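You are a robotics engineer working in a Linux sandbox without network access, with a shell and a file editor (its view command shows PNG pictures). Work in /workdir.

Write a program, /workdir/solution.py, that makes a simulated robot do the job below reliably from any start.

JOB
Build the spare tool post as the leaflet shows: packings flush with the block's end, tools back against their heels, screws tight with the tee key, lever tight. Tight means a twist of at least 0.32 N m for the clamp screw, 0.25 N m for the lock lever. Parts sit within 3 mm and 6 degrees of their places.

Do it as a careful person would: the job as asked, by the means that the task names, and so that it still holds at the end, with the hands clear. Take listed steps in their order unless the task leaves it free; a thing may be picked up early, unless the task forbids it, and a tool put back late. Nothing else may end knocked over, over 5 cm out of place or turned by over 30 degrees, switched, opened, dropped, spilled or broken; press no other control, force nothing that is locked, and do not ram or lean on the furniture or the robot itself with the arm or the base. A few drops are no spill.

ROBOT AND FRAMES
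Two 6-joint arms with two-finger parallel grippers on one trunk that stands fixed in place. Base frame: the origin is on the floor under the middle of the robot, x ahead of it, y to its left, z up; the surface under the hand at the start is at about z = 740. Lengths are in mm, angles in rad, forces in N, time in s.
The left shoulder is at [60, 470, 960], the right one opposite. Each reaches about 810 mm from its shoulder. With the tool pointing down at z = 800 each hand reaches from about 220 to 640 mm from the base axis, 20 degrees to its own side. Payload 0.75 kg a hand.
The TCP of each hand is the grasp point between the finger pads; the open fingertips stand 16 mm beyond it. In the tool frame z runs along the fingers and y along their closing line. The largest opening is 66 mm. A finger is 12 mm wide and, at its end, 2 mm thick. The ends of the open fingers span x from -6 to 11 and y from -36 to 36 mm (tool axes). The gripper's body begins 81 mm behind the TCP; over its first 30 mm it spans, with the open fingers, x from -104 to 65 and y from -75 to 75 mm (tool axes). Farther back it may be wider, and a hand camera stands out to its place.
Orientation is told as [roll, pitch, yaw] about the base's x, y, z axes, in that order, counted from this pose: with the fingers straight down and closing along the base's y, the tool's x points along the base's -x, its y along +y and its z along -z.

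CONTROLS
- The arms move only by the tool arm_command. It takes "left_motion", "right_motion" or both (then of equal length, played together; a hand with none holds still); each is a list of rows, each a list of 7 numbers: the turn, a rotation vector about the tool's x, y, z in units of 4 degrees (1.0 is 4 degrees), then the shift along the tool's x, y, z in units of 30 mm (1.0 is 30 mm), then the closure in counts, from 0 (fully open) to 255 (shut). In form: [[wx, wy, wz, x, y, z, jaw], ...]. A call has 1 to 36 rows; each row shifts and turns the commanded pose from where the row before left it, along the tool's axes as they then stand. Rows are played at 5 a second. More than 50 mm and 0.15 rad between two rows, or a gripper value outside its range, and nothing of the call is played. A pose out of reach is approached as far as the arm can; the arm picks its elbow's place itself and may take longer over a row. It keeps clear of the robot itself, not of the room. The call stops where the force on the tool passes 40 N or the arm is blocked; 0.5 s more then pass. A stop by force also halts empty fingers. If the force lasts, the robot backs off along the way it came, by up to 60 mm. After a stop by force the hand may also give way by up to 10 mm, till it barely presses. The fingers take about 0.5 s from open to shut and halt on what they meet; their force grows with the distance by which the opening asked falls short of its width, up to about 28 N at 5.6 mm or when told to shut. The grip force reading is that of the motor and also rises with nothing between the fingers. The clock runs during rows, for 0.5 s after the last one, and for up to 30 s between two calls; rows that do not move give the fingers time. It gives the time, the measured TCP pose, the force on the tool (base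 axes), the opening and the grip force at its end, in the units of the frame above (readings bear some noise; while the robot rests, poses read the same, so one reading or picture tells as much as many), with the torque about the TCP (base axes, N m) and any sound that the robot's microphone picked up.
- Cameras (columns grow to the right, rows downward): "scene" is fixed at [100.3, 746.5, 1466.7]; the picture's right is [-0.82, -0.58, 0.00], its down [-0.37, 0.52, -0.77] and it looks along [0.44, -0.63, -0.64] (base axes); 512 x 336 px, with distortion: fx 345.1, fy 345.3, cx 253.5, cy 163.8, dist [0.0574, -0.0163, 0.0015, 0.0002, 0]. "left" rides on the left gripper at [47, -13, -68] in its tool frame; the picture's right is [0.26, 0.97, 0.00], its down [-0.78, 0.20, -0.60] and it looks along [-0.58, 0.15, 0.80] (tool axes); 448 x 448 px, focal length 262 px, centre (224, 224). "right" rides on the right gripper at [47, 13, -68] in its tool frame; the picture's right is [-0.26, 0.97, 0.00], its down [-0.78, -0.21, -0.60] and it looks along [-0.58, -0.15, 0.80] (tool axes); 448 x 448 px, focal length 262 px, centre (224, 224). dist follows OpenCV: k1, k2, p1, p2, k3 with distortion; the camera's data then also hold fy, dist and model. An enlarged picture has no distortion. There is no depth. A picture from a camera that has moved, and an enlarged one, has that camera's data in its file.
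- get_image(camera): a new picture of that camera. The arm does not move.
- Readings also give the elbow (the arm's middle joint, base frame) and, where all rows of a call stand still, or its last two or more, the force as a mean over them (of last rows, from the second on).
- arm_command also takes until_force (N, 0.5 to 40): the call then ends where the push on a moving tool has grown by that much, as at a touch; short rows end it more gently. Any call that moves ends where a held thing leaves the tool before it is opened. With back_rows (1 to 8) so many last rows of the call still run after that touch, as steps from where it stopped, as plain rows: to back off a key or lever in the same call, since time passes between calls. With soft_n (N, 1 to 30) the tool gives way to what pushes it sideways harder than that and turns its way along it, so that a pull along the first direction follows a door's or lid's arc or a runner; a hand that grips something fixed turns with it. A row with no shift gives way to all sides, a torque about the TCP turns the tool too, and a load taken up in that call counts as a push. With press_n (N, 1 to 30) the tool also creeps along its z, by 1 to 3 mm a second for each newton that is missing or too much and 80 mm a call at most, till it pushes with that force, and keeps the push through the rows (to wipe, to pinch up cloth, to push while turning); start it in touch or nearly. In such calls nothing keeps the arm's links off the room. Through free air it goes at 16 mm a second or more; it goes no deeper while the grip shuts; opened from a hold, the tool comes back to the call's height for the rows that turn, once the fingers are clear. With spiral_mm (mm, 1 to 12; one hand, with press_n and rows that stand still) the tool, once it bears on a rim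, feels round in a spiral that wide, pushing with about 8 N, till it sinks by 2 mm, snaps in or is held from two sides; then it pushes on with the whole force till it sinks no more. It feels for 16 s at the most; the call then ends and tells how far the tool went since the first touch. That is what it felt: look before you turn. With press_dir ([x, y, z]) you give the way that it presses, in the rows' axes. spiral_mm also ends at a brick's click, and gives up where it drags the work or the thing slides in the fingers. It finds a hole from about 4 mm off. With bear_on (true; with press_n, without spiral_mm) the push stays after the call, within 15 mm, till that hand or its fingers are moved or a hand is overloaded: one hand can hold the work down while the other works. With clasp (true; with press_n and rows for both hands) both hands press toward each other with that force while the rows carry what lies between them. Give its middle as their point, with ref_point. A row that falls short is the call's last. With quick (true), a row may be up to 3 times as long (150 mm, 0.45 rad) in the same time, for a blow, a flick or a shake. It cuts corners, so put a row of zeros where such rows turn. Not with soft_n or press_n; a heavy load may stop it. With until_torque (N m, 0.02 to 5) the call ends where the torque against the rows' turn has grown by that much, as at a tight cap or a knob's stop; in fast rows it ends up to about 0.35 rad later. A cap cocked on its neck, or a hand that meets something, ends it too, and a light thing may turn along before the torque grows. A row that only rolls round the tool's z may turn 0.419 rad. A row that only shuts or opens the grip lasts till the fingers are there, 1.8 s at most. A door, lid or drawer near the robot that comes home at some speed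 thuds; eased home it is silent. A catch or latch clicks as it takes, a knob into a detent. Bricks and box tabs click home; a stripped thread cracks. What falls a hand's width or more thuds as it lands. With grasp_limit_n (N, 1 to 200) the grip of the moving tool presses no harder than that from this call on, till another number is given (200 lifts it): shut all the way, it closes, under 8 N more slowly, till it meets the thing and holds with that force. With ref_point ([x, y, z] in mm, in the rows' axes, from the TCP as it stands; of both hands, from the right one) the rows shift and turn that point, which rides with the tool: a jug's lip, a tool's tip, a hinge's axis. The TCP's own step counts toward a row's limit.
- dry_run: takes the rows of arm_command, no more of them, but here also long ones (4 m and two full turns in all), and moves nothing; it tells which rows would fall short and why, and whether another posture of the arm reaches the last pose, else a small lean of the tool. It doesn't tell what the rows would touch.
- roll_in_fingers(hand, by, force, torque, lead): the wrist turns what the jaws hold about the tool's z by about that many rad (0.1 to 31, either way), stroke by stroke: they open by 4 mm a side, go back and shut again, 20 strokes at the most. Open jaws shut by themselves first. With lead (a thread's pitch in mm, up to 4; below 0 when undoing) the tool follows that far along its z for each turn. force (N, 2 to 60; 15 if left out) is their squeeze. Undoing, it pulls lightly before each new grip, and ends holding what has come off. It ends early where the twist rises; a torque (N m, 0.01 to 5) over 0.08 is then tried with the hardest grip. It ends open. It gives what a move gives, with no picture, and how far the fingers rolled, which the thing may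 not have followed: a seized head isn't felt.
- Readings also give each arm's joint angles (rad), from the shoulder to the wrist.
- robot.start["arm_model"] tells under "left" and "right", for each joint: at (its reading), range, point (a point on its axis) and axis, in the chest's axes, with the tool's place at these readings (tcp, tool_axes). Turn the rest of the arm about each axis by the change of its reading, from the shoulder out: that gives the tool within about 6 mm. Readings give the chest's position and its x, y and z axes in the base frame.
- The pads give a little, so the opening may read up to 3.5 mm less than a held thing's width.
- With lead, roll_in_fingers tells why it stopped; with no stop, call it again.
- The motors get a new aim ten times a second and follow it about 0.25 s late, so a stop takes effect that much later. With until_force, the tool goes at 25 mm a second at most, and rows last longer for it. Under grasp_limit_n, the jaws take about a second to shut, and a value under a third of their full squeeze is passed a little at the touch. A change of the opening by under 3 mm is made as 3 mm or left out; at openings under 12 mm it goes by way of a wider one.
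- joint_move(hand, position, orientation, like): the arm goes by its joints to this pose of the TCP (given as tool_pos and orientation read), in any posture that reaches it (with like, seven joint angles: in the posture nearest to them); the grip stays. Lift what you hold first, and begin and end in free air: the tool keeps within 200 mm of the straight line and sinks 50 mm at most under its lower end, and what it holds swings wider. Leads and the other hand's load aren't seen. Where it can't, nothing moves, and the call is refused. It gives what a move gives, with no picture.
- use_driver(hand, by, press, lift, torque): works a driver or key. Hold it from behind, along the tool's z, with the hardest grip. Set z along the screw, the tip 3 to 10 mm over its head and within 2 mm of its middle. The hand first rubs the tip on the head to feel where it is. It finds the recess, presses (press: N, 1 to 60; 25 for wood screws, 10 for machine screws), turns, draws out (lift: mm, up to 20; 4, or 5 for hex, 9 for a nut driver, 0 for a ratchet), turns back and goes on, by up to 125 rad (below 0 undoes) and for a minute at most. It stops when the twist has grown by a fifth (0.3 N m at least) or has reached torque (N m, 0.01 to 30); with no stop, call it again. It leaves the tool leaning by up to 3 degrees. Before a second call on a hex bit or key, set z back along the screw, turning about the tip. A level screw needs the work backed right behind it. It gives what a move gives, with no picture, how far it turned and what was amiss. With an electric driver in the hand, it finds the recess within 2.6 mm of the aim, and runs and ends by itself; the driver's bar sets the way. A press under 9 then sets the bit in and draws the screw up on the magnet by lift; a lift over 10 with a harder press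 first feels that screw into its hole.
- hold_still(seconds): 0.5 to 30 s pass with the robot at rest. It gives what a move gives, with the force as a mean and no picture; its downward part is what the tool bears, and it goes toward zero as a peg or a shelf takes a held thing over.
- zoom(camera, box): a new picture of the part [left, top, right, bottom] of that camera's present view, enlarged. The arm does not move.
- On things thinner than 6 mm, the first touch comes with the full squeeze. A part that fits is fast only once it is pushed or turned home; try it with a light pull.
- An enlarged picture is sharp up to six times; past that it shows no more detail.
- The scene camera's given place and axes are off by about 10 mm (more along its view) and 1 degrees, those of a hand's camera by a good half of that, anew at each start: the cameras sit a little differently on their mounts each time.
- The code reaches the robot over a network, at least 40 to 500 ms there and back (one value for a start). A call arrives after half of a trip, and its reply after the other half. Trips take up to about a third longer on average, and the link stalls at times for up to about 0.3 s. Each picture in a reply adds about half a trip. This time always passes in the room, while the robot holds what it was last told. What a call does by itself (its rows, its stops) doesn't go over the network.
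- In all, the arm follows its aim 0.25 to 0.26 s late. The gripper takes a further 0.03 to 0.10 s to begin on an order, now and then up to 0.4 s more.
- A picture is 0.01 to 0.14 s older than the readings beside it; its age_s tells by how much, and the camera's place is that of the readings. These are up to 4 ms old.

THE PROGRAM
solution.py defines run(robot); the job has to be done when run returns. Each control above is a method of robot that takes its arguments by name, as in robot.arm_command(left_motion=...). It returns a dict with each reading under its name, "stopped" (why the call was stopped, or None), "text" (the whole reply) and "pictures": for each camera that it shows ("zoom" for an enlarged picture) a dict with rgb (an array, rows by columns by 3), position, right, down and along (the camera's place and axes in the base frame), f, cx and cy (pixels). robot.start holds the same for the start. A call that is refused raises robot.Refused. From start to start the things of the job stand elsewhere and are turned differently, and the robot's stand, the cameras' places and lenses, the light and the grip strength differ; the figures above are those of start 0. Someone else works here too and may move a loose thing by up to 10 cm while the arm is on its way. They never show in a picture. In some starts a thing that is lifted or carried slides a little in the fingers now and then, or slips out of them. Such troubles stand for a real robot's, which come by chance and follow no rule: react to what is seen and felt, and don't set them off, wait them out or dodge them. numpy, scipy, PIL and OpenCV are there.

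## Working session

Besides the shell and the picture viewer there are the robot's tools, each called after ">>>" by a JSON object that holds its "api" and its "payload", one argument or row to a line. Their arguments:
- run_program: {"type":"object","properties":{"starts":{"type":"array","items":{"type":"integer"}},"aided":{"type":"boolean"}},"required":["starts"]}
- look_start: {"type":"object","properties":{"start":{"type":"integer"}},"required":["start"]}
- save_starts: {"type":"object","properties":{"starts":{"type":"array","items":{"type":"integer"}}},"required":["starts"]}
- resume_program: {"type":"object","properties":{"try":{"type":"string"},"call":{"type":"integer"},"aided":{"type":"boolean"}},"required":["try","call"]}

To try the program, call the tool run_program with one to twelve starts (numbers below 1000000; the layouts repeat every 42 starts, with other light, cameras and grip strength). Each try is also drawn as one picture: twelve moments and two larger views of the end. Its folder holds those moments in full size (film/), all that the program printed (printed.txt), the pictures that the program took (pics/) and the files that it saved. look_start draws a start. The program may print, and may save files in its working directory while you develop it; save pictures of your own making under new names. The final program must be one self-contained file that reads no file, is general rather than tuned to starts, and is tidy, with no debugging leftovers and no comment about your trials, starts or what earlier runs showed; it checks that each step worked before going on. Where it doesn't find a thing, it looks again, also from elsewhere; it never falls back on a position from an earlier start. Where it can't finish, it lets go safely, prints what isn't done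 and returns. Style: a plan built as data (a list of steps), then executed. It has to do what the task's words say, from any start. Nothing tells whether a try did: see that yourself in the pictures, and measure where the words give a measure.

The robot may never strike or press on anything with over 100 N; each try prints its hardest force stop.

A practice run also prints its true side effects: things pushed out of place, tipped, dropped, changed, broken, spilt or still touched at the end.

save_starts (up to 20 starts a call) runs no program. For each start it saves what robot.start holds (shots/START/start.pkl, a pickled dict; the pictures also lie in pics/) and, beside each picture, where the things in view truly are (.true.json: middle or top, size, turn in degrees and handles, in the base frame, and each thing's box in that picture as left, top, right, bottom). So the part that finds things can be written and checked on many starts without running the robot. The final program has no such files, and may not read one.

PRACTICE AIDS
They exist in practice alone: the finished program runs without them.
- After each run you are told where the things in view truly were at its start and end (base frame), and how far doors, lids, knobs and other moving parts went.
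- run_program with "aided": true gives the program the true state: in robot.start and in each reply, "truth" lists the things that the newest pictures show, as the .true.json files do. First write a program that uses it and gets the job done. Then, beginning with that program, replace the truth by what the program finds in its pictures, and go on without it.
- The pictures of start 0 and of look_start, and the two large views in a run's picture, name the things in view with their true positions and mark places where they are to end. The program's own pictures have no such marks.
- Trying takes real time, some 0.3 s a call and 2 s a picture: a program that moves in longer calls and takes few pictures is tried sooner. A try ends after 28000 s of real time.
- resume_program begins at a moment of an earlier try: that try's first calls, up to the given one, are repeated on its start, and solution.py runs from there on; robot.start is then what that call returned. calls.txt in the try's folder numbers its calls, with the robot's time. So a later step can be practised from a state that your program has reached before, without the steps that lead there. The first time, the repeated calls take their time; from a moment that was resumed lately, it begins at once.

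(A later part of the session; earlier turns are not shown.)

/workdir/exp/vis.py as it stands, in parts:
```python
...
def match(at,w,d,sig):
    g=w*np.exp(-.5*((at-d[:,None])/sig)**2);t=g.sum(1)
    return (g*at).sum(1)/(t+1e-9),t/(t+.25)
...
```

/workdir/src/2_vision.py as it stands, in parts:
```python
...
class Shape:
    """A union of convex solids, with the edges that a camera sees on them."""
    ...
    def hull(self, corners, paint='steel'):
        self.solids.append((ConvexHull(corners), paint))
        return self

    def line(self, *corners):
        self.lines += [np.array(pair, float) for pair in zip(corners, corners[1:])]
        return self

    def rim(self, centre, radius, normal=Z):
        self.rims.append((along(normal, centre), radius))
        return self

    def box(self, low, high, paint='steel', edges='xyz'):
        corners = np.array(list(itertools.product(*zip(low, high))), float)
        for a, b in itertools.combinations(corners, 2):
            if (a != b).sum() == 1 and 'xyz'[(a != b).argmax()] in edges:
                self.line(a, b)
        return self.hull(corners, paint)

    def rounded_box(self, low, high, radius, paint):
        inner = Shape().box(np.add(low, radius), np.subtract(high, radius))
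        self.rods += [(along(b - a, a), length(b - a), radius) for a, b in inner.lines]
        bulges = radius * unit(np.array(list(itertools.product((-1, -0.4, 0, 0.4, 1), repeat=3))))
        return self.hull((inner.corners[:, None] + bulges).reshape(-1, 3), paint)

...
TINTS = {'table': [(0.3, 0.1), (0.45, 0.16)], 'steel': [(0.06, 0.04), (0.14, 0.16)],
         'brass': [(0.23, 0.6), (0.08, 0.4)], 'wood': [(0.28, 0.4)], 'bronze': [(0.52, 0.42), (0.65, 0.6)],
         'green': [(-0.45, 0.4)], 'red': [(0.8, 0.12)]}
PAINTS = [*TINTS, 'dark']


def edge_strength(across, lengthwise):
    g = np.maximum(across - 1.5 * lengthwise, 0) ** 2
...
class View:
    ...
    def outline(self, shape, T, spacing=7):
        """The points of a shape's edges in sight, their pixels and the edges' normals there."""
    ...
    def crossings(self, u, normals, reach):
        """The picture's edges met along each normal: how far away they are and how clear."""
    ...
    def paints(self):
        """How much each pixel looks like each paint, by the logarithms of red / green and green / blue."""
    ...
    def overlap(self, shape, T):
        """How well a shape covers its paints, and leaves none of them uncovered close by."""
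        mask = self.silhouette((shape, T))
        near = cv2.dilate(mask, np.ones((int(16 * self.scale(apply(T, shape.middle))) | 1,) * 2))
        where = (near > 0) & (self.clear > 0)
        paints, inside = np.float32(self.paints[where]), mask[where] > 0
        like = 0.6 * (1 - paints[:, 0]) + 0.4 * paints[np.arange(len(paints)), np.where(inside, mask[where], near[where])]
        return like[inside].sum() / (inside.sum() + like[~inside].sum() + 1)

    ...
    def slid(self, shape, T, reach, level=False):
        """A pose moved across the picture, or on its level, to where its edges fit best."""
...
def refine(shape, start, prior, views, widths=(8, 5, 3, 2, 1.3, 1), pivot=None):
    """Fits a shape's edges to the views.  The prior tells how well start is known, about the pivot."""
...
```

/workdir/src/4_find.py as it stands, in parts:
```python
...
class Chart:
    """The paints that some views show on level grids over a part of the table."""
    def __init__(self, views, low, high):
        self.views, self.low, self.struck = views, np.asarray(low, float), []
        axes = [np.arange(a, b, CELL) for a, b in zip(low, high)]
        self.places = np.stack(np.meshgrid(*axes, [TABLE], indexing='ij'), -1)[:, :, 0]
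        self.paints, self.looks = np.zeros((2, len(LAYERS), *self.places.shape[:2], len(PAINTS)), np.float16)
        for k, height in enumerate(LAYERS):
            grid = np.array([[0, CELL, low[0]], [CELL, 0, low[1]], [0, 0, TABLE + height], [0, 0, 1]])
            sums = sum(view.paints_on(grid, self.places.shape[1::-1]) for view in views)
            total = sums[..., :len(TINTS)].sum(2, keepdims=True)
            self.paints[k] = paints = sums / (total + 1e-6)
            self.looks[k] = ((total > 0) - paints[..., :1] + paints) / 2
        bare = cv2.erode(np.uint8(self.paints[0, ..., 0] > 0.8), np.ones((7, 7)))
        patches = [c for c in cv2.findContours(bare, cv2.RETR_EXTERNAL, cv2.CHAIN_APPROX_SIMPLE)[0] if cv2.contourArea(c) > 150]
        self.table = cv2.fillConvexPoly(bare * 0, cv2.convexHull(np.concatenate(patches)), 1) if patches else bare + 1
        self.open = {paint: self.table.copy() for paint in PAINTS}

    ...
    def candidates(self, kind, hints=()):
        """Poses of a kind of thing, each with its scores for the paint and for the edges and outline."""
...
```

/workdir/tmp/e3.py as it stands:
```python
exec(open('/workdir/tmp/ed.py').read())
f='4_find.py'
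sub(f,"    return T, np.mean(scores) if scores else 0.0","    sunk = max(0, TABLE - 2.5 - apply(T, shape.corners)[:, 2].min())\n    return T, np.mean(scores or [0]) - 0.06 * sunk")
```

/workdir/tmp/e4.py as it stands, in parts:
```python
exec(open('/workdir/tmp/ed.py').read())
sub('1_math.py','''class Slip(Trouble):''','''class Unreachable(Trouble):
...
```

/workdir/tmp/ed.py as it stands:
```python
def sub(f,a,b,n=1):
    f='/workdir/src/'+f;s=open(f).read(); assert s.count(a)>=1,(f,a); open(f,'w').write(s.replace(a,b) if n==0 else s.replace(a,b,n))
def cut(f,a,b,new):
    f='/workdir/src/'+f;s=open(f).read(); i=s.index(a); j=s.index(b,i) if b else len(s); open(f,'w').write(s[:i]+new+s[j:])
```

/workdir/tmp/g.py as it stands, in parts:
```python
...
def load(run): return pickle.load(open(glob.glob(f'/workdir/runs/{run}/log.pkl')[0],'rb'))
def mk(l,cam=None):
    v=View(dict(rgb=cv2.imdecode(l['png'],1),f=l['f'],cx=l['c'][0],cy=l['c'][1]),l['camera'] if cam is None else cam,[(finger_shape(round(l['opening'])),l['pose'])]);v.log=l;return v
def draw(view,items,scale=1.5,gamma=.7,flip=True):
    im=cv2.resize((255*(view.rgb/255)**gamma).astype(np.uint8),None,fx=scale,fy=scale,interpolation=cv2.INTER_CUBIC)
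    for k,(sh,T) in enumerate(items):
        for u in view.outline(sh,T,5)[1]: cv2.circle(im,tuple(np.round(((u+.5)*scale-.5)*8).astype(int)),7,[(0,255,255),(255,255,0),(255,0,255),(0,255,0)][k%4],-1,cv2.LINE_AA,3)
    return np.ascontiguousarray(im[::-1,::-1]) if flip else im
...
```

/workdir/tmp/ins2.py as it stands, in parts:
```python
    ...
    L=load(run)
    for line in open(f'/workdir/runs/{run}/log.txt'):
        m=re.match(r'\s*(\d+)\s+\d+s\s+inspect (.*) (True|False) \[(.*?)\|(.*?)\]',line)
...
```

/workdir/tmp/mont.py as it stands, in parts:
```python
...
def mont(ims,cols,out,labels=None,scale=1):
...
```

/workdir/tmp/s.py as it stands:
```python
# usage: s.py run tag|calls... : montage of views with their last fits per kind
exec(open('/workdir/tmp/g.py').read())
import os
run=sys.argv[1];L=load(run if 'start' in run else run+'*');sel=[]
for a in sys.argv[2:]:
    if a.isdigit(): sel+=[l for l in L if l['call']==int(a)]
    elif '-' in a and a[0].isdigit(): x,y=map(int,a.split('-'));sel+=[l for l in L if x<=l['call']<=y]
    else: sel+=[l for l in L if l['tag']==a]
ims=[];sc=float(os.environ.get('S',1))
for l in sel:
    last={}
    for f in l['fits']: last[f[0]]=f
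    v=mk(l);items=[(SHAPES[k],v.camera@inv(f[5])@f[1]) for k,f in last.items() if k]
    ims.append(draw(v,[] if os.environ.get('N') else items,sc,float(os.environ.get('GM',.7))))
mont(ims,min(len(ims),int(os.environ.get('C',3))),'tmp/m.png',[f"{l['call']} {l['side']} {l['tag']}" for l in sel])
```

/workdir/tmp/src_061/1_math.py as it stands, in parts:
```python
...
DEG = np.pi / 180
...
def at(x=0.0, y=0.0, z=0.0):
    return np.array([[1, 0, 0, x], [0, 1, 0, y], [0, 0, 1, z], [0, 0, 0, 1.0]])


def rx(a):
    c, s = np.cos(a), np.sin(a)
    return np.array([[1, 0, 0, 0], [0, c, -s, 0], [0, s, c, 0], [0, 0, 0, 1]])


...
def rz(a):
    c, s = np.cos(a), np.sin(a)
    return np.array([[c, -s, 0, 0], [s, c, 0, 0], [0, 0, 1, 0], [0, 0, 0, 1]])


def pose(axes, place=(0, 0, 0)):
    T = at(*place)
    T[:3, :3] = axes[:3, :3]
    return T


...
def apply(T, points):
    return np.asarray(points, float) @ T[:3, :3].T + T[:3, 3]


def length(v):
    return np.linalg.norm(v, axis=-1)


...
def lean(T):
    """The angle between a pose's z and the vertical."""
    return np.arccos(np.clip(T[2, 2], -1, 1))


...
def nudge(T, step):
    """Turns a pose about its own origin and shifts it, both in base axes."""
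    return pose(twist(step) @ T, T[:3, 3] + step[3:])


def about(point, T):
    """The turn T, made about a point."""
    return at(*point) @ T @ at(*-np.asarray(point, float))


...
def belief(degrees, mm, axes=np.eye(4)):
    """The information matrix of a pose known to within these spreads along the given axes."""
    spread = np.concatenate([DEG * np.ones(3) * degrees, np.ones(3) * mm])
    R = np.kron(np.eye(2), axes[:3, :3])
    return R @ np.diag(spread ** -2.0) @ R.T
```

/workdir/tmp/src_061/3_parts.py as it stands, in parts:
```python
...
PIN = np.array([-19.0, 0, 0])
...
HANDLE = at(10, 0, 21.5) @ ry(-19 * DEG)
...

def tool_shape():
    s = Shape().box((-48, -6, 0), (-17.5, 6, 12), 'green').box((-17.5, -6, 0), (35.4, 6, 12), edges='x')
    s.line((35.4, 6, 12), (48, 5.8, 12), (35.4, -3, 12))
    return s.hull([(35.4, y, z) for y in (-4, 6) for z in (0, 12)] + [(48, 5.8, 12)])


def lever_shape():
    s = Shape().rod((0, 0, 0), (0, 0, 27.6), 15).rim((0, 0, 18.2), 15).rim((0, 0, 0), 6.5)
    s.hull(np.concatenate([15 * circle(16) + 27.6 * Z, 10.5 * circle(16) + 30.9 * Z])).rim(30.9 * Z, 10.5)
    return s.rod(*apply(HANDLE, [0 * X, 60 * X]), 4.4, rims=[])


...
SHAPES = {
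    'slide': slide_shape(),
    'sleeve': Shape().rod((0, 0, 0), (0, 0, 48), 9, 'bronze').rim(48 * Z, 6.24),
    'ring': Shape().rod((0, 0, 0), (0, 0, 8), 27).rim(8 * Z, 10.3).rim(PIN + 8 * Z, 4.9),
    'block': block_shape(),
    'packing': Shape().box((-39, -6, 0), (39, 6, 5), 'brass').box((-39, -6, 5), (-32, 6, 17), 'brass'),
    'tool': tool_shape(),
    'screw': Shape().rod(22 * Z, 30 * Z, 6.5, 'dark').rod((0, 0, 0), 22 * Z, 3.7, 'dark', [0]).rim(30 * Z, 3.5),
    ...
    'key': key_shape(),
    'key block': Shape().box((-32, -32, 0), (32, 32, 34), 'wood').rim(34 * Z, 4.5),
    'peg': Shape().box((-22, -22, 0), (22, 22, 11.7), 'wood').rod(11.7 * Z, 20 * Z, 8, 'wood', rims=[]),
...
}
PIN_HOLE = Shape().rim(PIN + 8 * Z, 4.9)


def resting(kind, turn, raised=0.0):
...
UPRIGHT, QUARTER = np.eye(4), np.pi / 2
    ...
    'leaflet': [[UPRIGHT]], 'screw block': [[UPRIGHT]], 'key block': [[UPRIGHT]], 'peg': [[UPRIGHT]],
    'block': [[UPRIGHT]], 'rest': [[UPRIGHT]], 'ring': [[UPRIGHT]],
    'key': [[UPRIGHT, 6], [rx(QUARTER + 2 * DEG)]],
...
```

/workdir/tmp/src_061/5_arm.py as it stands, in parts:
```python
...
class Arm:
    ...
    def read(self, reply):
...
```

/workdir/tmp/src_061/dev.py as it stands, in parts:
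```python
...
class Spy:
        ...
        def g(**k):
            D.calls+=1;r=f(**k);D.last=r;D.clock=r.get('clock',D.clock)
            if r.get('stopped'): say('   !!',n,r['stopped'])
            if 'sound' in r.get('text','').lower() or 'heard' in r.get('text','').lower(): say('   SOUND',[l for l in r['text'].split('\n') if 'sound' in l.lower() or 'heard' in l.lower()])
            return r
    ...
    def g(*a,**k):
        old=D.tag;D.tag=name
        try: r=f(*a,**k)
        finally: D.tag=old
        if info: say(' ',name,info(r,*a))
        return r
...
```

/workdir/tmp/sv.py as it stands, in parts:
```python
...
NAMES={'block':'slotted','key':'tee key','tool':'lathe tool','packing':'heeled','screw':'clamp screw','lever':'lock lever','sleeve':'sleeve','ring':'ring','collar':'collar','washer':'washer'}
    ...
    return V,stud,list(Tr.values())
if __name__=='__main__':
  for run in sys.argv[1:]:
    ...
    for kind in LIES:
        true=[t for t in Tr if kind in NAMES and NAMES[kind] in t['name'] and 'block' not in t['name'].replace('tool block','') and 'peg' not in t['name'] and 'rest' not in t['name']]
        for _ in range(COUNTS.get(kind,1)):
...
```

View /workdir/tmp/m.png

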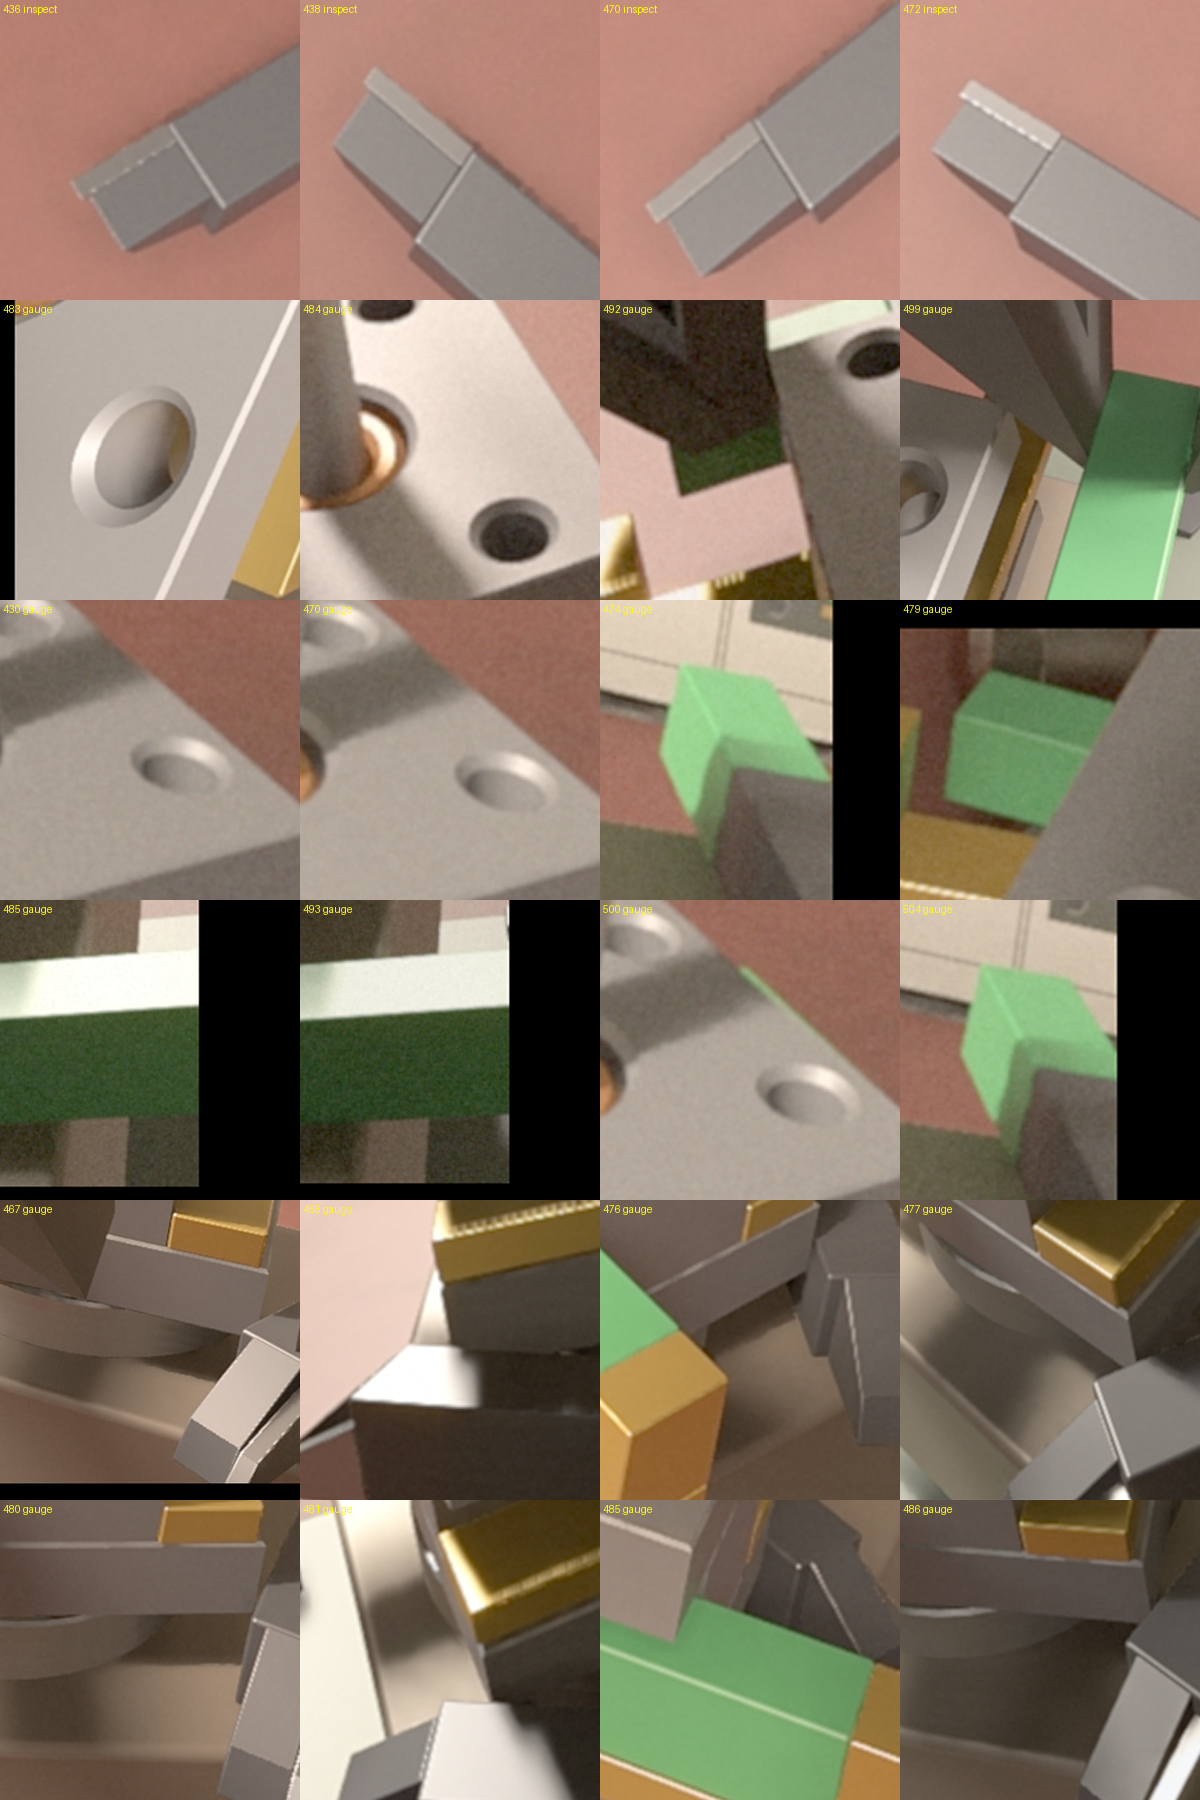

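```bash
cd /workdir; cat > tmp/e1.py <<'EOF'
exec(open('/workdir/tmp/ed.py').read())
sub('2_vision.py','    def rounded_box(self','''    def prism(self, plan, bottom, top):
        low, high = (np.array([(x, y, z) for x, y in plan]) for z in (bottom, top))
        for corners in ([*low, low[0]], [*high, high[0]], *zip(low, high)):
            self.line(*corners)
        return self.hull(np.concatenate([low, high]))

    def rounded_box(self''')
EOF
python tmp/e1.py; cat > tmp/tip.py <<'EOF'
exec(open('/workdir/tmp/g.py').read())
def shank(): return Shape().box((-48,-6,0),(-17.5,6,12),'green').box((-17.5,-6,0),(35.4,6,12))
def nose(p,s=None):
    s=s or Shape().hull(list(itertools.product((-48,35.4),(-6,6),(0,12))))
    return s.prism([(35.4,p[0]),(p[1],p[0]),(p[2],p[3]),(35.4,p[4])],p[5],12).prism([(35.4,p[6]),(p[7],p[6]),(p[8],p[9]),(35.4,p[10])],p[11],p[5])
p=np.array([6,48,45.2,2.2,-3.3,9.5,5.7,46.8,44.5,1.5,-5.6,1.5]);data=[];full=nose(p,shank())
for run in('061_start53','061_start54','061_start42','061_start50'):
    for l in load(run):
        f=[f for f in l['fits'] if f[0]=='tool']
        if f and l['tag'] in('inspect','take'):
            v=mk(l);f=refine(full,max(f,key=lambda f:f[2])[1],belief(1,2),[v],(4,3,2,1.3,1));data.append((v,f.pose))
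ls=[l for l in load('058_start2') if l['call'] in(436,438,470,472)]
for l in ls:
    v=mk(l);fits=[]
    for r in(1,-1):
        T=at(500,284,746)@rz(77*DEG)@rx(r*QUARTER)@at(z=-6);T=v.slid(full,T,30,level=True);fits.append(refine(full,T,belief(2,3),[v]))
    print([round(f.score,2) for f in fits]);data+=[(v,max(fits,key=lambda f:f.score).pose)]*3
def score(p):
    s=nose(p);tot=[]
    for v,T in data:
        pts,u,n=v.outline(s,T,3)
        if len(u)>3: o,st=v.crossings(u,n,6);tot.append((st*np.exp(-.5*(o/1.5)**2)).max(1).mean())
    return np.mean(tot)
b=score(p);print(b)
for d in(.8,.4,.4,.2):
    for k in range(12):
        for sg in(1,-1):
            q=p.copy();q[k]+=sg*d;s=score(q)
            if s>b:p,b=q,s
    print(p,b)
mont([draw(v,[(nose(p,shank()),T)],1.3) for v,T in (data[0],data[4],data[-1],data[-4])],2,'tmp/m.png')
EOF
python tmp/tip.py
```

```text
[np.float64(0.75), np.float64(0.64)]
[np.float64(0.81), np.float64(0.48)]
[np.float64(0.84), np.float64(0.79)]
[np.float64(0.88), np.float64(0.47)]
0.6608770920712035
[ 6.  48.8 46.   1.4 -2.5  9.5  5.7 47.6 44.5  1.5 -5.6  1.5] 0.7220361220248255
[ 6.  48.8 46.   1.4 -2.9  9.5  6.1 48.  44.9  1.5 -5.6  1.9] 0.7447144603890371
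[ 6.  48.8 46.   1.4 -2.9  9.5  6.1 48.4 44.9  1.1 -5.6  1.9] 0.7450970950243986
[ 6.  49.  45.8  1.4 -2.7  9.3  5.9 48.4 45.1  1.1 -5.6  1.9] 0.7511241921121427
```

View /workdir/tmp/m.png

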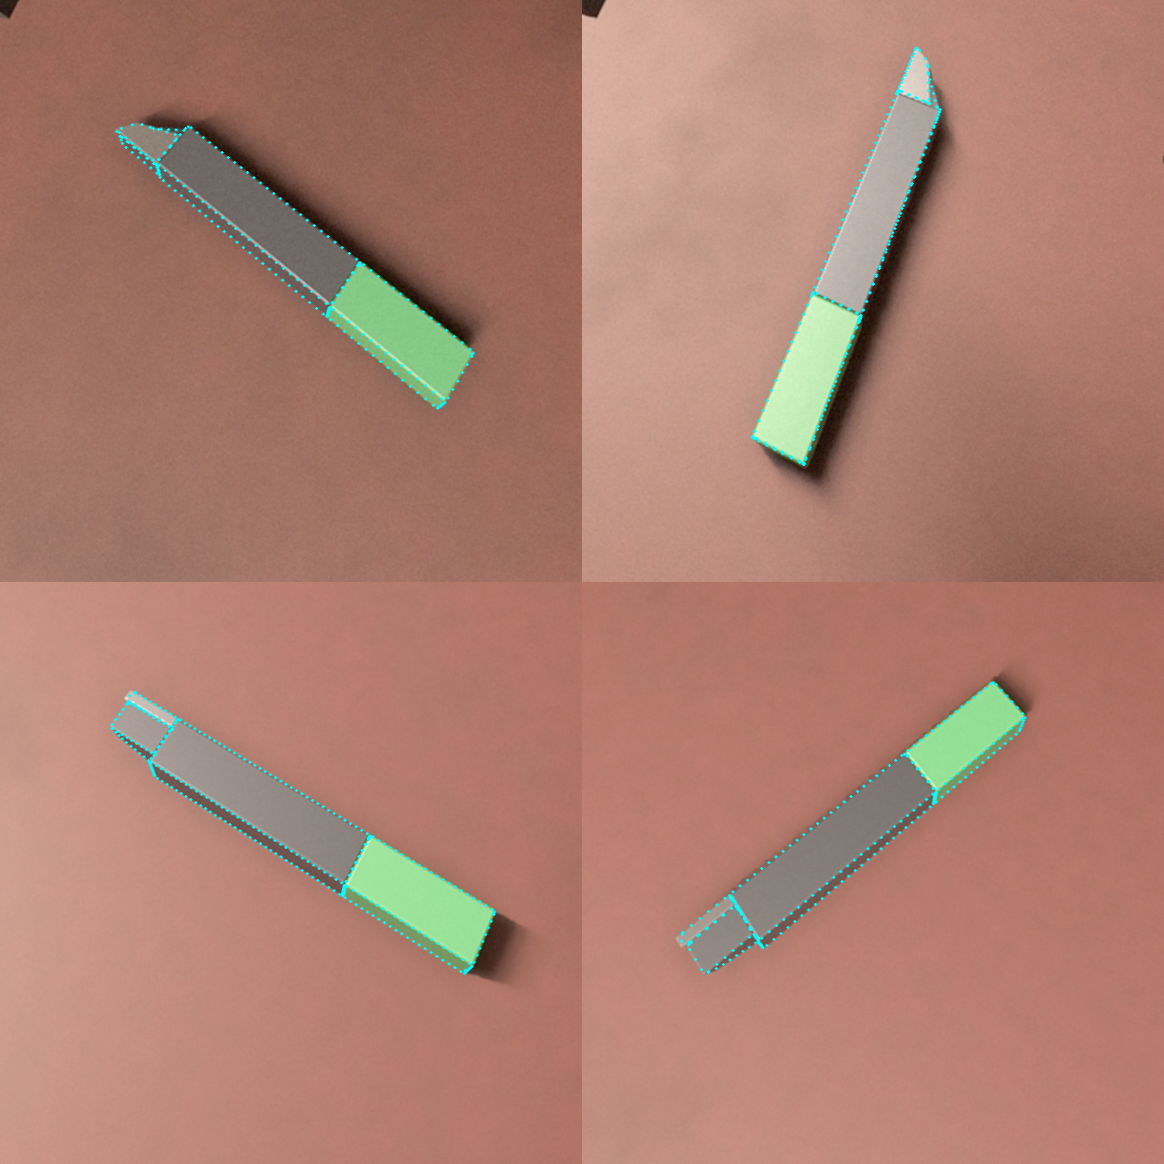

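```bash
cd /workdir; cat > tmp/e1.py <<'EOF'
exec(open('/workdir/tmp/ed.py').read())
cut('3_parts.py','def tool_shape():','def lever_shape','''def with_nose(s):
    s.prism([(35.4, 6), (48.8, 6), (45.8, 1.4), (35.4, -2.8)], 9.4, 12)
    return s.prism([(35.4, 6), (48, 6), (45, 1.2), (35.4, -5.6)], 1.9, 9.4)


''')
sub('3_parts.py',"    'tool': tool_shape(),","    'tool': with_nose(Shape().box((-48, -6, 0), (-17.5, 6, 12), 'green').box((-17.5, -6, 0), (35.4, 6, 12))),")
sub('3_parts.py',"PIN_HOLE = Shape().rim(PIN + 8 * Z, 4.9)\n","PIN_HOLE = Shape().rim(PIN + 8 * Z, 4.9)\nNOSE = with_nose(Shape().box((-48, -6, 0), (35.4, 6, 12), edges=''))\n")
sub('3_parts.py',"apply(HANDLE, [0 * X, 60 * X])","apply(HANDLE, [0 * X, 62 * X])")
sub('3_parts.py',"'block': [[UPRIGHT]], 'rest': [[UPRIGHT]], 'ring': [[UPRIGHT]],","'block': [[UPRIGHT]], 'ring': [[UPRIGHT]], 'rest': [[UPRIGHT]],")
sub('2_vision.py',"PAINTS = [*TINTS, 'dark']\n","""PAINTS = [*TINTS, 'dark']
LIKENESS = np.array([[0.45 * (seen == wanted) + 0.55 * (seen not in ('table', 'dark') and (seen, wanted) != ('wood', 'dark'))
                      for wanted in PAINTS] for seen in PAINTS], np.float32)
""")
cut('2_vision.py',"        paints, inside = np.float32(self.paints[where])","        return like[inside]","""        likes, inside = self.paints[where] @ LIKENESS, mask[where] > 0
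        like = likes[np.arange(len(likes)), np.where(inside, mask[where], near[where])]
""")
cut('4_find.py',"            total = sums[..., :len(TINTS)]","        bare =","""            self.paints[k] = paints = sums / (sums[..., :len(TINTS)].sum(2, keepdims=True) + 1e-6)
            self.looks[k] = paints @ LIKENESS
""")
EOF
python tmp/e1.py; cat > tmp/ins3.py <<'EOF'
# ins3.py runs... : replay all inspects, with truth labels
exec(open('/workdir/tmp/sv.py').read().split("if __name__")[0])
import re
NAMES['key block']='key block';KIND=os.environ.get('K')
def inspects(run):
    L=load(run)
    for line in open(f'/workdir/runs/{run}/log.txt'):
        m=re.match(r'\s*(\d+)\s+\d+s\s+inspect (.*) (True|False) \[(.*?)\|(.*?)\] \(rot \[(.*?)\] mm \[(.*?)\]',line)
        if not m or KIND and m[2]!=KIND: continue
        n,kind=int(m[1]),m[2];F=lambda s:np.array([float(v) for v in s.split()]);new=pose(Rotation.from_euler('xyz',F(m[5]),degrees=True).as_matrix(),F(m[4]))
        last=nudge(new,-np.r_[F(m[6])*DEG,F(m[7])])
        ls=[l for l in L if n-6<=l['call']<=n and l['tag']=='inspect'][-2:]
        if ls and ls[-1]['truth']: yield n,kind,m[3],last,ls
def truth_near(ls,kind,T):
    c=apply(T,SHAPES[kind].middle)[:2]
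    ts=[t for l in ls for t in l['truth'] if NAMES[kind] in t['name'] and (kind=='key block' or 'block' not in t['name'].replace('tool block','')) and 'peg' not in t['name']]
    t=min(ts,key=lambda t:length(np.subtract(t['centre'][:2],c)),default=None)
    return (999,None) if t is None else (length(np.subtract(t['centre'][:2],c)),t)
if __name__=='__main__':
  for run in sys.argv[1:]:
    for n,kind,was,last,ls in inspects(run):
        views=[mk(l) for l in ls];sh=SHAPES[kind];reach=sh.radius+14;c=apply(last,sh.middle)[:2];ch=Chart(views,c-reach-10,c+reach+10)
        cs=sorted(ch.candidates(kind,[last]),key=lambda c:-c[1]);_,looks,T=cs[0];d,t=truth_near(ls,kind,T)
        nose=''
        if kind=='tool':
            nose=[round(np.mean([refine(NOSE,T@about(6*Z,rx(k*QUARTER)),belief(.1,.5),[v],(3,2,1.3)).score for v in views]),2) for k in range(4)]
        print(kind,run[4:],n,was,f'{looks:.2f} moved {length(apply(T,sh.middle)[:2]-c):.0f} d {d:.0f} lean {lean(T)/DEG:.0f}/{t and t["tilt"]}',*nose,flush=True)
EOF
(python tmp/ins3.py 058_start0 058_start1 058_start10 058_start11 058_start2 058_start7 060_start10 > tmp/o1 2>&1 &  python tmp/ins3.py 061_start42 061_start44 061_start50 061_start53 061_start54 061_start58 > tmp/o2 2>&1; wait); cat tmp/o1 tmp/o2 | python -c "
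import sys,re,collections
by=collections.defaultdict(list)
for l in sys.stdin:
    m=re.match(r'(.*) (start\d+) (\d+) (\w+) (\S+) moved (\d+) d (\d+) lean (\d+)/(\S+)(.*)',l)
    if not m: print(l.strip());continue
    bad=int(m[7])>8 or m[9]=='None' or (abs(int(m[8])-int(m[9]))>12 and m[1] not in('ring','collar','sleeve','washer'))
    if bad or m[4]=='False' or int(m[6])>8: print(l.strip())
    else: by[m[1]].append(float(m[5]))
    if m[1]=='tool': by['nose'].append(m[10])
for k,v in by.items(): print(k,sorted(v))
"
```

```text
collar start10 78 True 1.50 moved 1 d 10 lean 0/0
ring start10 151 True 1.65 moved 1 d 9 lean 0/0
block start10 203 True 1.69 moved 1 d 9 lean 1/0
tool start10 407 True 1.64 moved 2 d 10 lean 0/0 0.77 0.22 0.04 0.25
screw start10 709 True 1.37 moved 3 d 9 lean 82/81
screw start10 875 True 1.38 moved 2 d 10 lean 83/81
key start10 1047 True 1.23 moved 0 d 11 lean 1/0
key start10 1057 True 1.27 moved 1 d 12 lean 0/0
key start10 1067 True 1.25 moved 0 d 11 lean 0/0
key start10 1077 True 1.25 moved 0 d 11 lean 0/0
ring start11 120 False 0.04 moved 5 d 95 lean 1/0
screw start11 660 True 1.47 moved 12 d 4 lean 82/81
packing start2 194 True 1.21 moved 0 d 2 lean 11/27
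packing start2 344 True 1.60 moved 15 d 2 lean 4/0
tool start2 438 False 1.29 moved 70 d 0 lean 0/90 0.37 0.71 0.32 0.39
tool start2 472 True 1.54 moved 1 d 2 lean 0/90 0.4 0.84 0.36 0.43
tool start2 520 True 1.59 moved 6 d 2 lean 1/90 0.27 0.65 0.46 0.34
sleeve start7 74 False 1.34 moved 1 d 8 lean 1/0
sleeve start7 108 False 1.34 moved 1 d 8 lean 1/0
sleeve start7 142 False 1.34 moved 1 d 7 lean 1/0
sleeve start7 176 False 1.34 moved 1 d 7 lean 0/0
block start7 295 False 1.67 moved 37 d 5 lean 0/0
screw start7 1211 True 1.38 moved 1 d 9 lean 82/81
key start10 1049 True 1.24 moved 0 d 11 lean 0/0
key block start10 1194 True 1.88 moved 0 d 11 lean 1/0
collar start10 1260 True 1.49 moved 2 d 10 lean 0/0
washer start10 1300 True 1.27 moved 1 d 11 lean 1/0
lever start10 1363 True 1.22 moved 1 d 12 lean 90/90
lever start10 1384 True 1.31 moved 13 d 12 lean 90/90
lever start10 1422 True 1.28 moved 1 d 13 lean 91/90
lever start10 1467 True 1.29 moved 1 d 13 lean 91/90
lever start10 1512 True 1.26 moved 1 d 13 lean 91/90
lever start42 1739 False 0.70 moved 66 d 296 lean 90/169
lever start42 1803 False 0.57 moved 38 d 149 lean 90/169
lever start42 1837 False 0.74 moved 43 d 621 lean 90/169
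lever start42 1845 False 0.90 moved 57 d 613 lean 90/169
lever start42 1909 False 0.64 moved 64 d 124 lean 90/169
lever start42 1977 False 0.71 moved 8 d 639 lean 89/169
lever start42 2011 False 0.66 moved 66 d 115 lean 90/169
packing start44 184 True 1.09 moved 0 d 3 lean 9/27
ring start50 114 False 0.33 moved 49 d 21 lean 0/0
packing start50 233 True 1.83 moved 44 d 5 lean 1/0
packing start50 257 True 1.87 moved 36 d 6 lean 2/0
packing start50 353 False 0.01 moved 6 d 128 lean 2/91
packing start53 247 False 0.58 moved 64 d 25 lean 16/0
screw start53 899 False 0.79 moved 5 d 0 lean 83/81
screw start58 508 False 0.16 moved 5 d 750 lean 1/81
sleeve [1.31, 1.34, 1.39, 1.57, 1.58, 1.59, 1.6, 1.61, 1.61, 1.62, 1.62, 1.64]
ring [1.57, 1.6, 1.61, 1.63, 1.63, 1.64, 1.65, 1.66, 1.67, 1.67, 1.67, 1.68, 1.68, 1.7, 1.7, 1.7, 1.72]
block [1.6, 1.65, 1.65, 1.68, 1.7, 1.71, 1.74, 1.74, 1.75, 1.79, 1.79, 1.8]
packing [1.26, 1.45, 1.47, 1.5, 1.55, 1.57, 1.57, 1.58, 1.59, 1.61, 1.61, 1.62, 1.65, 1.66, 1.7, 1.7, 1.72, 1.73, 1.73, 1.73, 1.74, 1.74, 1.75, 1.76, 1.76, 1.76, 1.76, 1.77, 1.77, 1.78, 1.8, 1.82]
tool [1.51, 1.62, 1.63, 1.65, 1.65, 1.66, 1.66, 1.67, 1.67, 1.68, 1.68, 1.69, 1.69, 1.69, 1.7, 1.71, 1.71, 1.72, 1.72, 1.73, 1.73, 1.73, 1.73, 1.74, 1.76, 1.77, 1.79]
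nose [' 0.27 0.65 0.46 0.34', ' 0.37 0.71 0.32 0.39', ' 0.4 0.84 0.36 0.43', ' 0.62 0.18 0.12 0.16', ' 0.62 0.22 0.13 0.11', ' 0.66 0.14 0.12 0.14', ' 0.67 0.17 0.13 0.22', ' 0.68 0.26 0.21 0.2', ' 0.71 0.17 0.13 0.16', ' 0.72 0.19 0.15 0.18', ' 0.72 0.23 0.18 0.25', ' 0.74 0.29 0.17 0.25', ' 0.75 0.25 0.27 0.15', ' 0.75 0.28 0.38 0.14', ' 0.76 0.26 0.42 0.15', ' 0.77 0.15 0.04 0.17', ' 0.77 0.2 0.11 0.16', ' 0.77 0.22 0.04 0.25', ' 0.77 0.23 0.2 0.13', ' 0.77 0.28 0.12 0.27', ' 0.78 0.27 0.15 0.3', ' 0.79 0.26 0.37 0.15', ' 0.8 0.18 0.05 0.26', ' 0.8 0.21 0.15 0.16', ' 0.81 0.26 0.16 0.23', ' 0.82 0.2 0.04 0.38', ' 0.84 0.2 0.09 0.25', ' 0.85 0.21 0.13 0.26', ' 0.85 0.26 0.14 0.21', ' 0.86 0.16 0.06 0.26', ' 0.88 0.25 0.14 0.2']
screw [1.06, 1.18, 1.26, 1.31, 1.33, 1.33, 1.35, 1.35, 1.35, 1.36, 1.36, 1.37, 1.37, 1.38, 1.38, 1.38, 1.38, 1.38, 1.38, 1.39, 1.39, 1.39, 1.4, 1.41, 1.42, 1.42, 1.43, 1.43, 1.44, 1.45, 1.45, 1.45, 1.46, 1.46, 1.47]
key [1.21, 1.33, 1.36]
key block [1.81, 1.88]
collar [1.6, 1.68, 1.69, 1.69, 1.76]
washer [1.26, 1.26, 1.35]
lever [1.16, 1.2, 1.31, 1.32]
```

```bash
cd /workdir; ./L 061_start53 895 945 | head; S=1 python tmp/s.py 061_start53 896-899 540-556
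```

```text
/workdir/runs/061_start53
 895 2039s ran -0.29 ([425.0, 50.0, 844.0], 142.0, 0) (88.0, 0, [[-11.8, 21.6], [13.8, -21.5], [4.3, 21.2], [-2.2, -23.1]])
 895 2039s ##### run screw 4 down
 899 2049s inspect screw False [406.7 -448.0 743.4 | -3.8 -83.0 -116.3] (rot [0. 0. 0.] mm [0. 0. 0.])
 933 2122s inspect screw True [399.1 -440.7 741.8 | -0.0 82.3 40.4] (rot [0.44 -0.48 -5.22] mm [-2. 3.68 -1.97])
 943 2146s take screw right skew 0 moved (rot [0.47 -0.55 1.37] mm [0.44 -0.58 0.66]) opening 11.8 of 13 tilt 17 score 0.58
```

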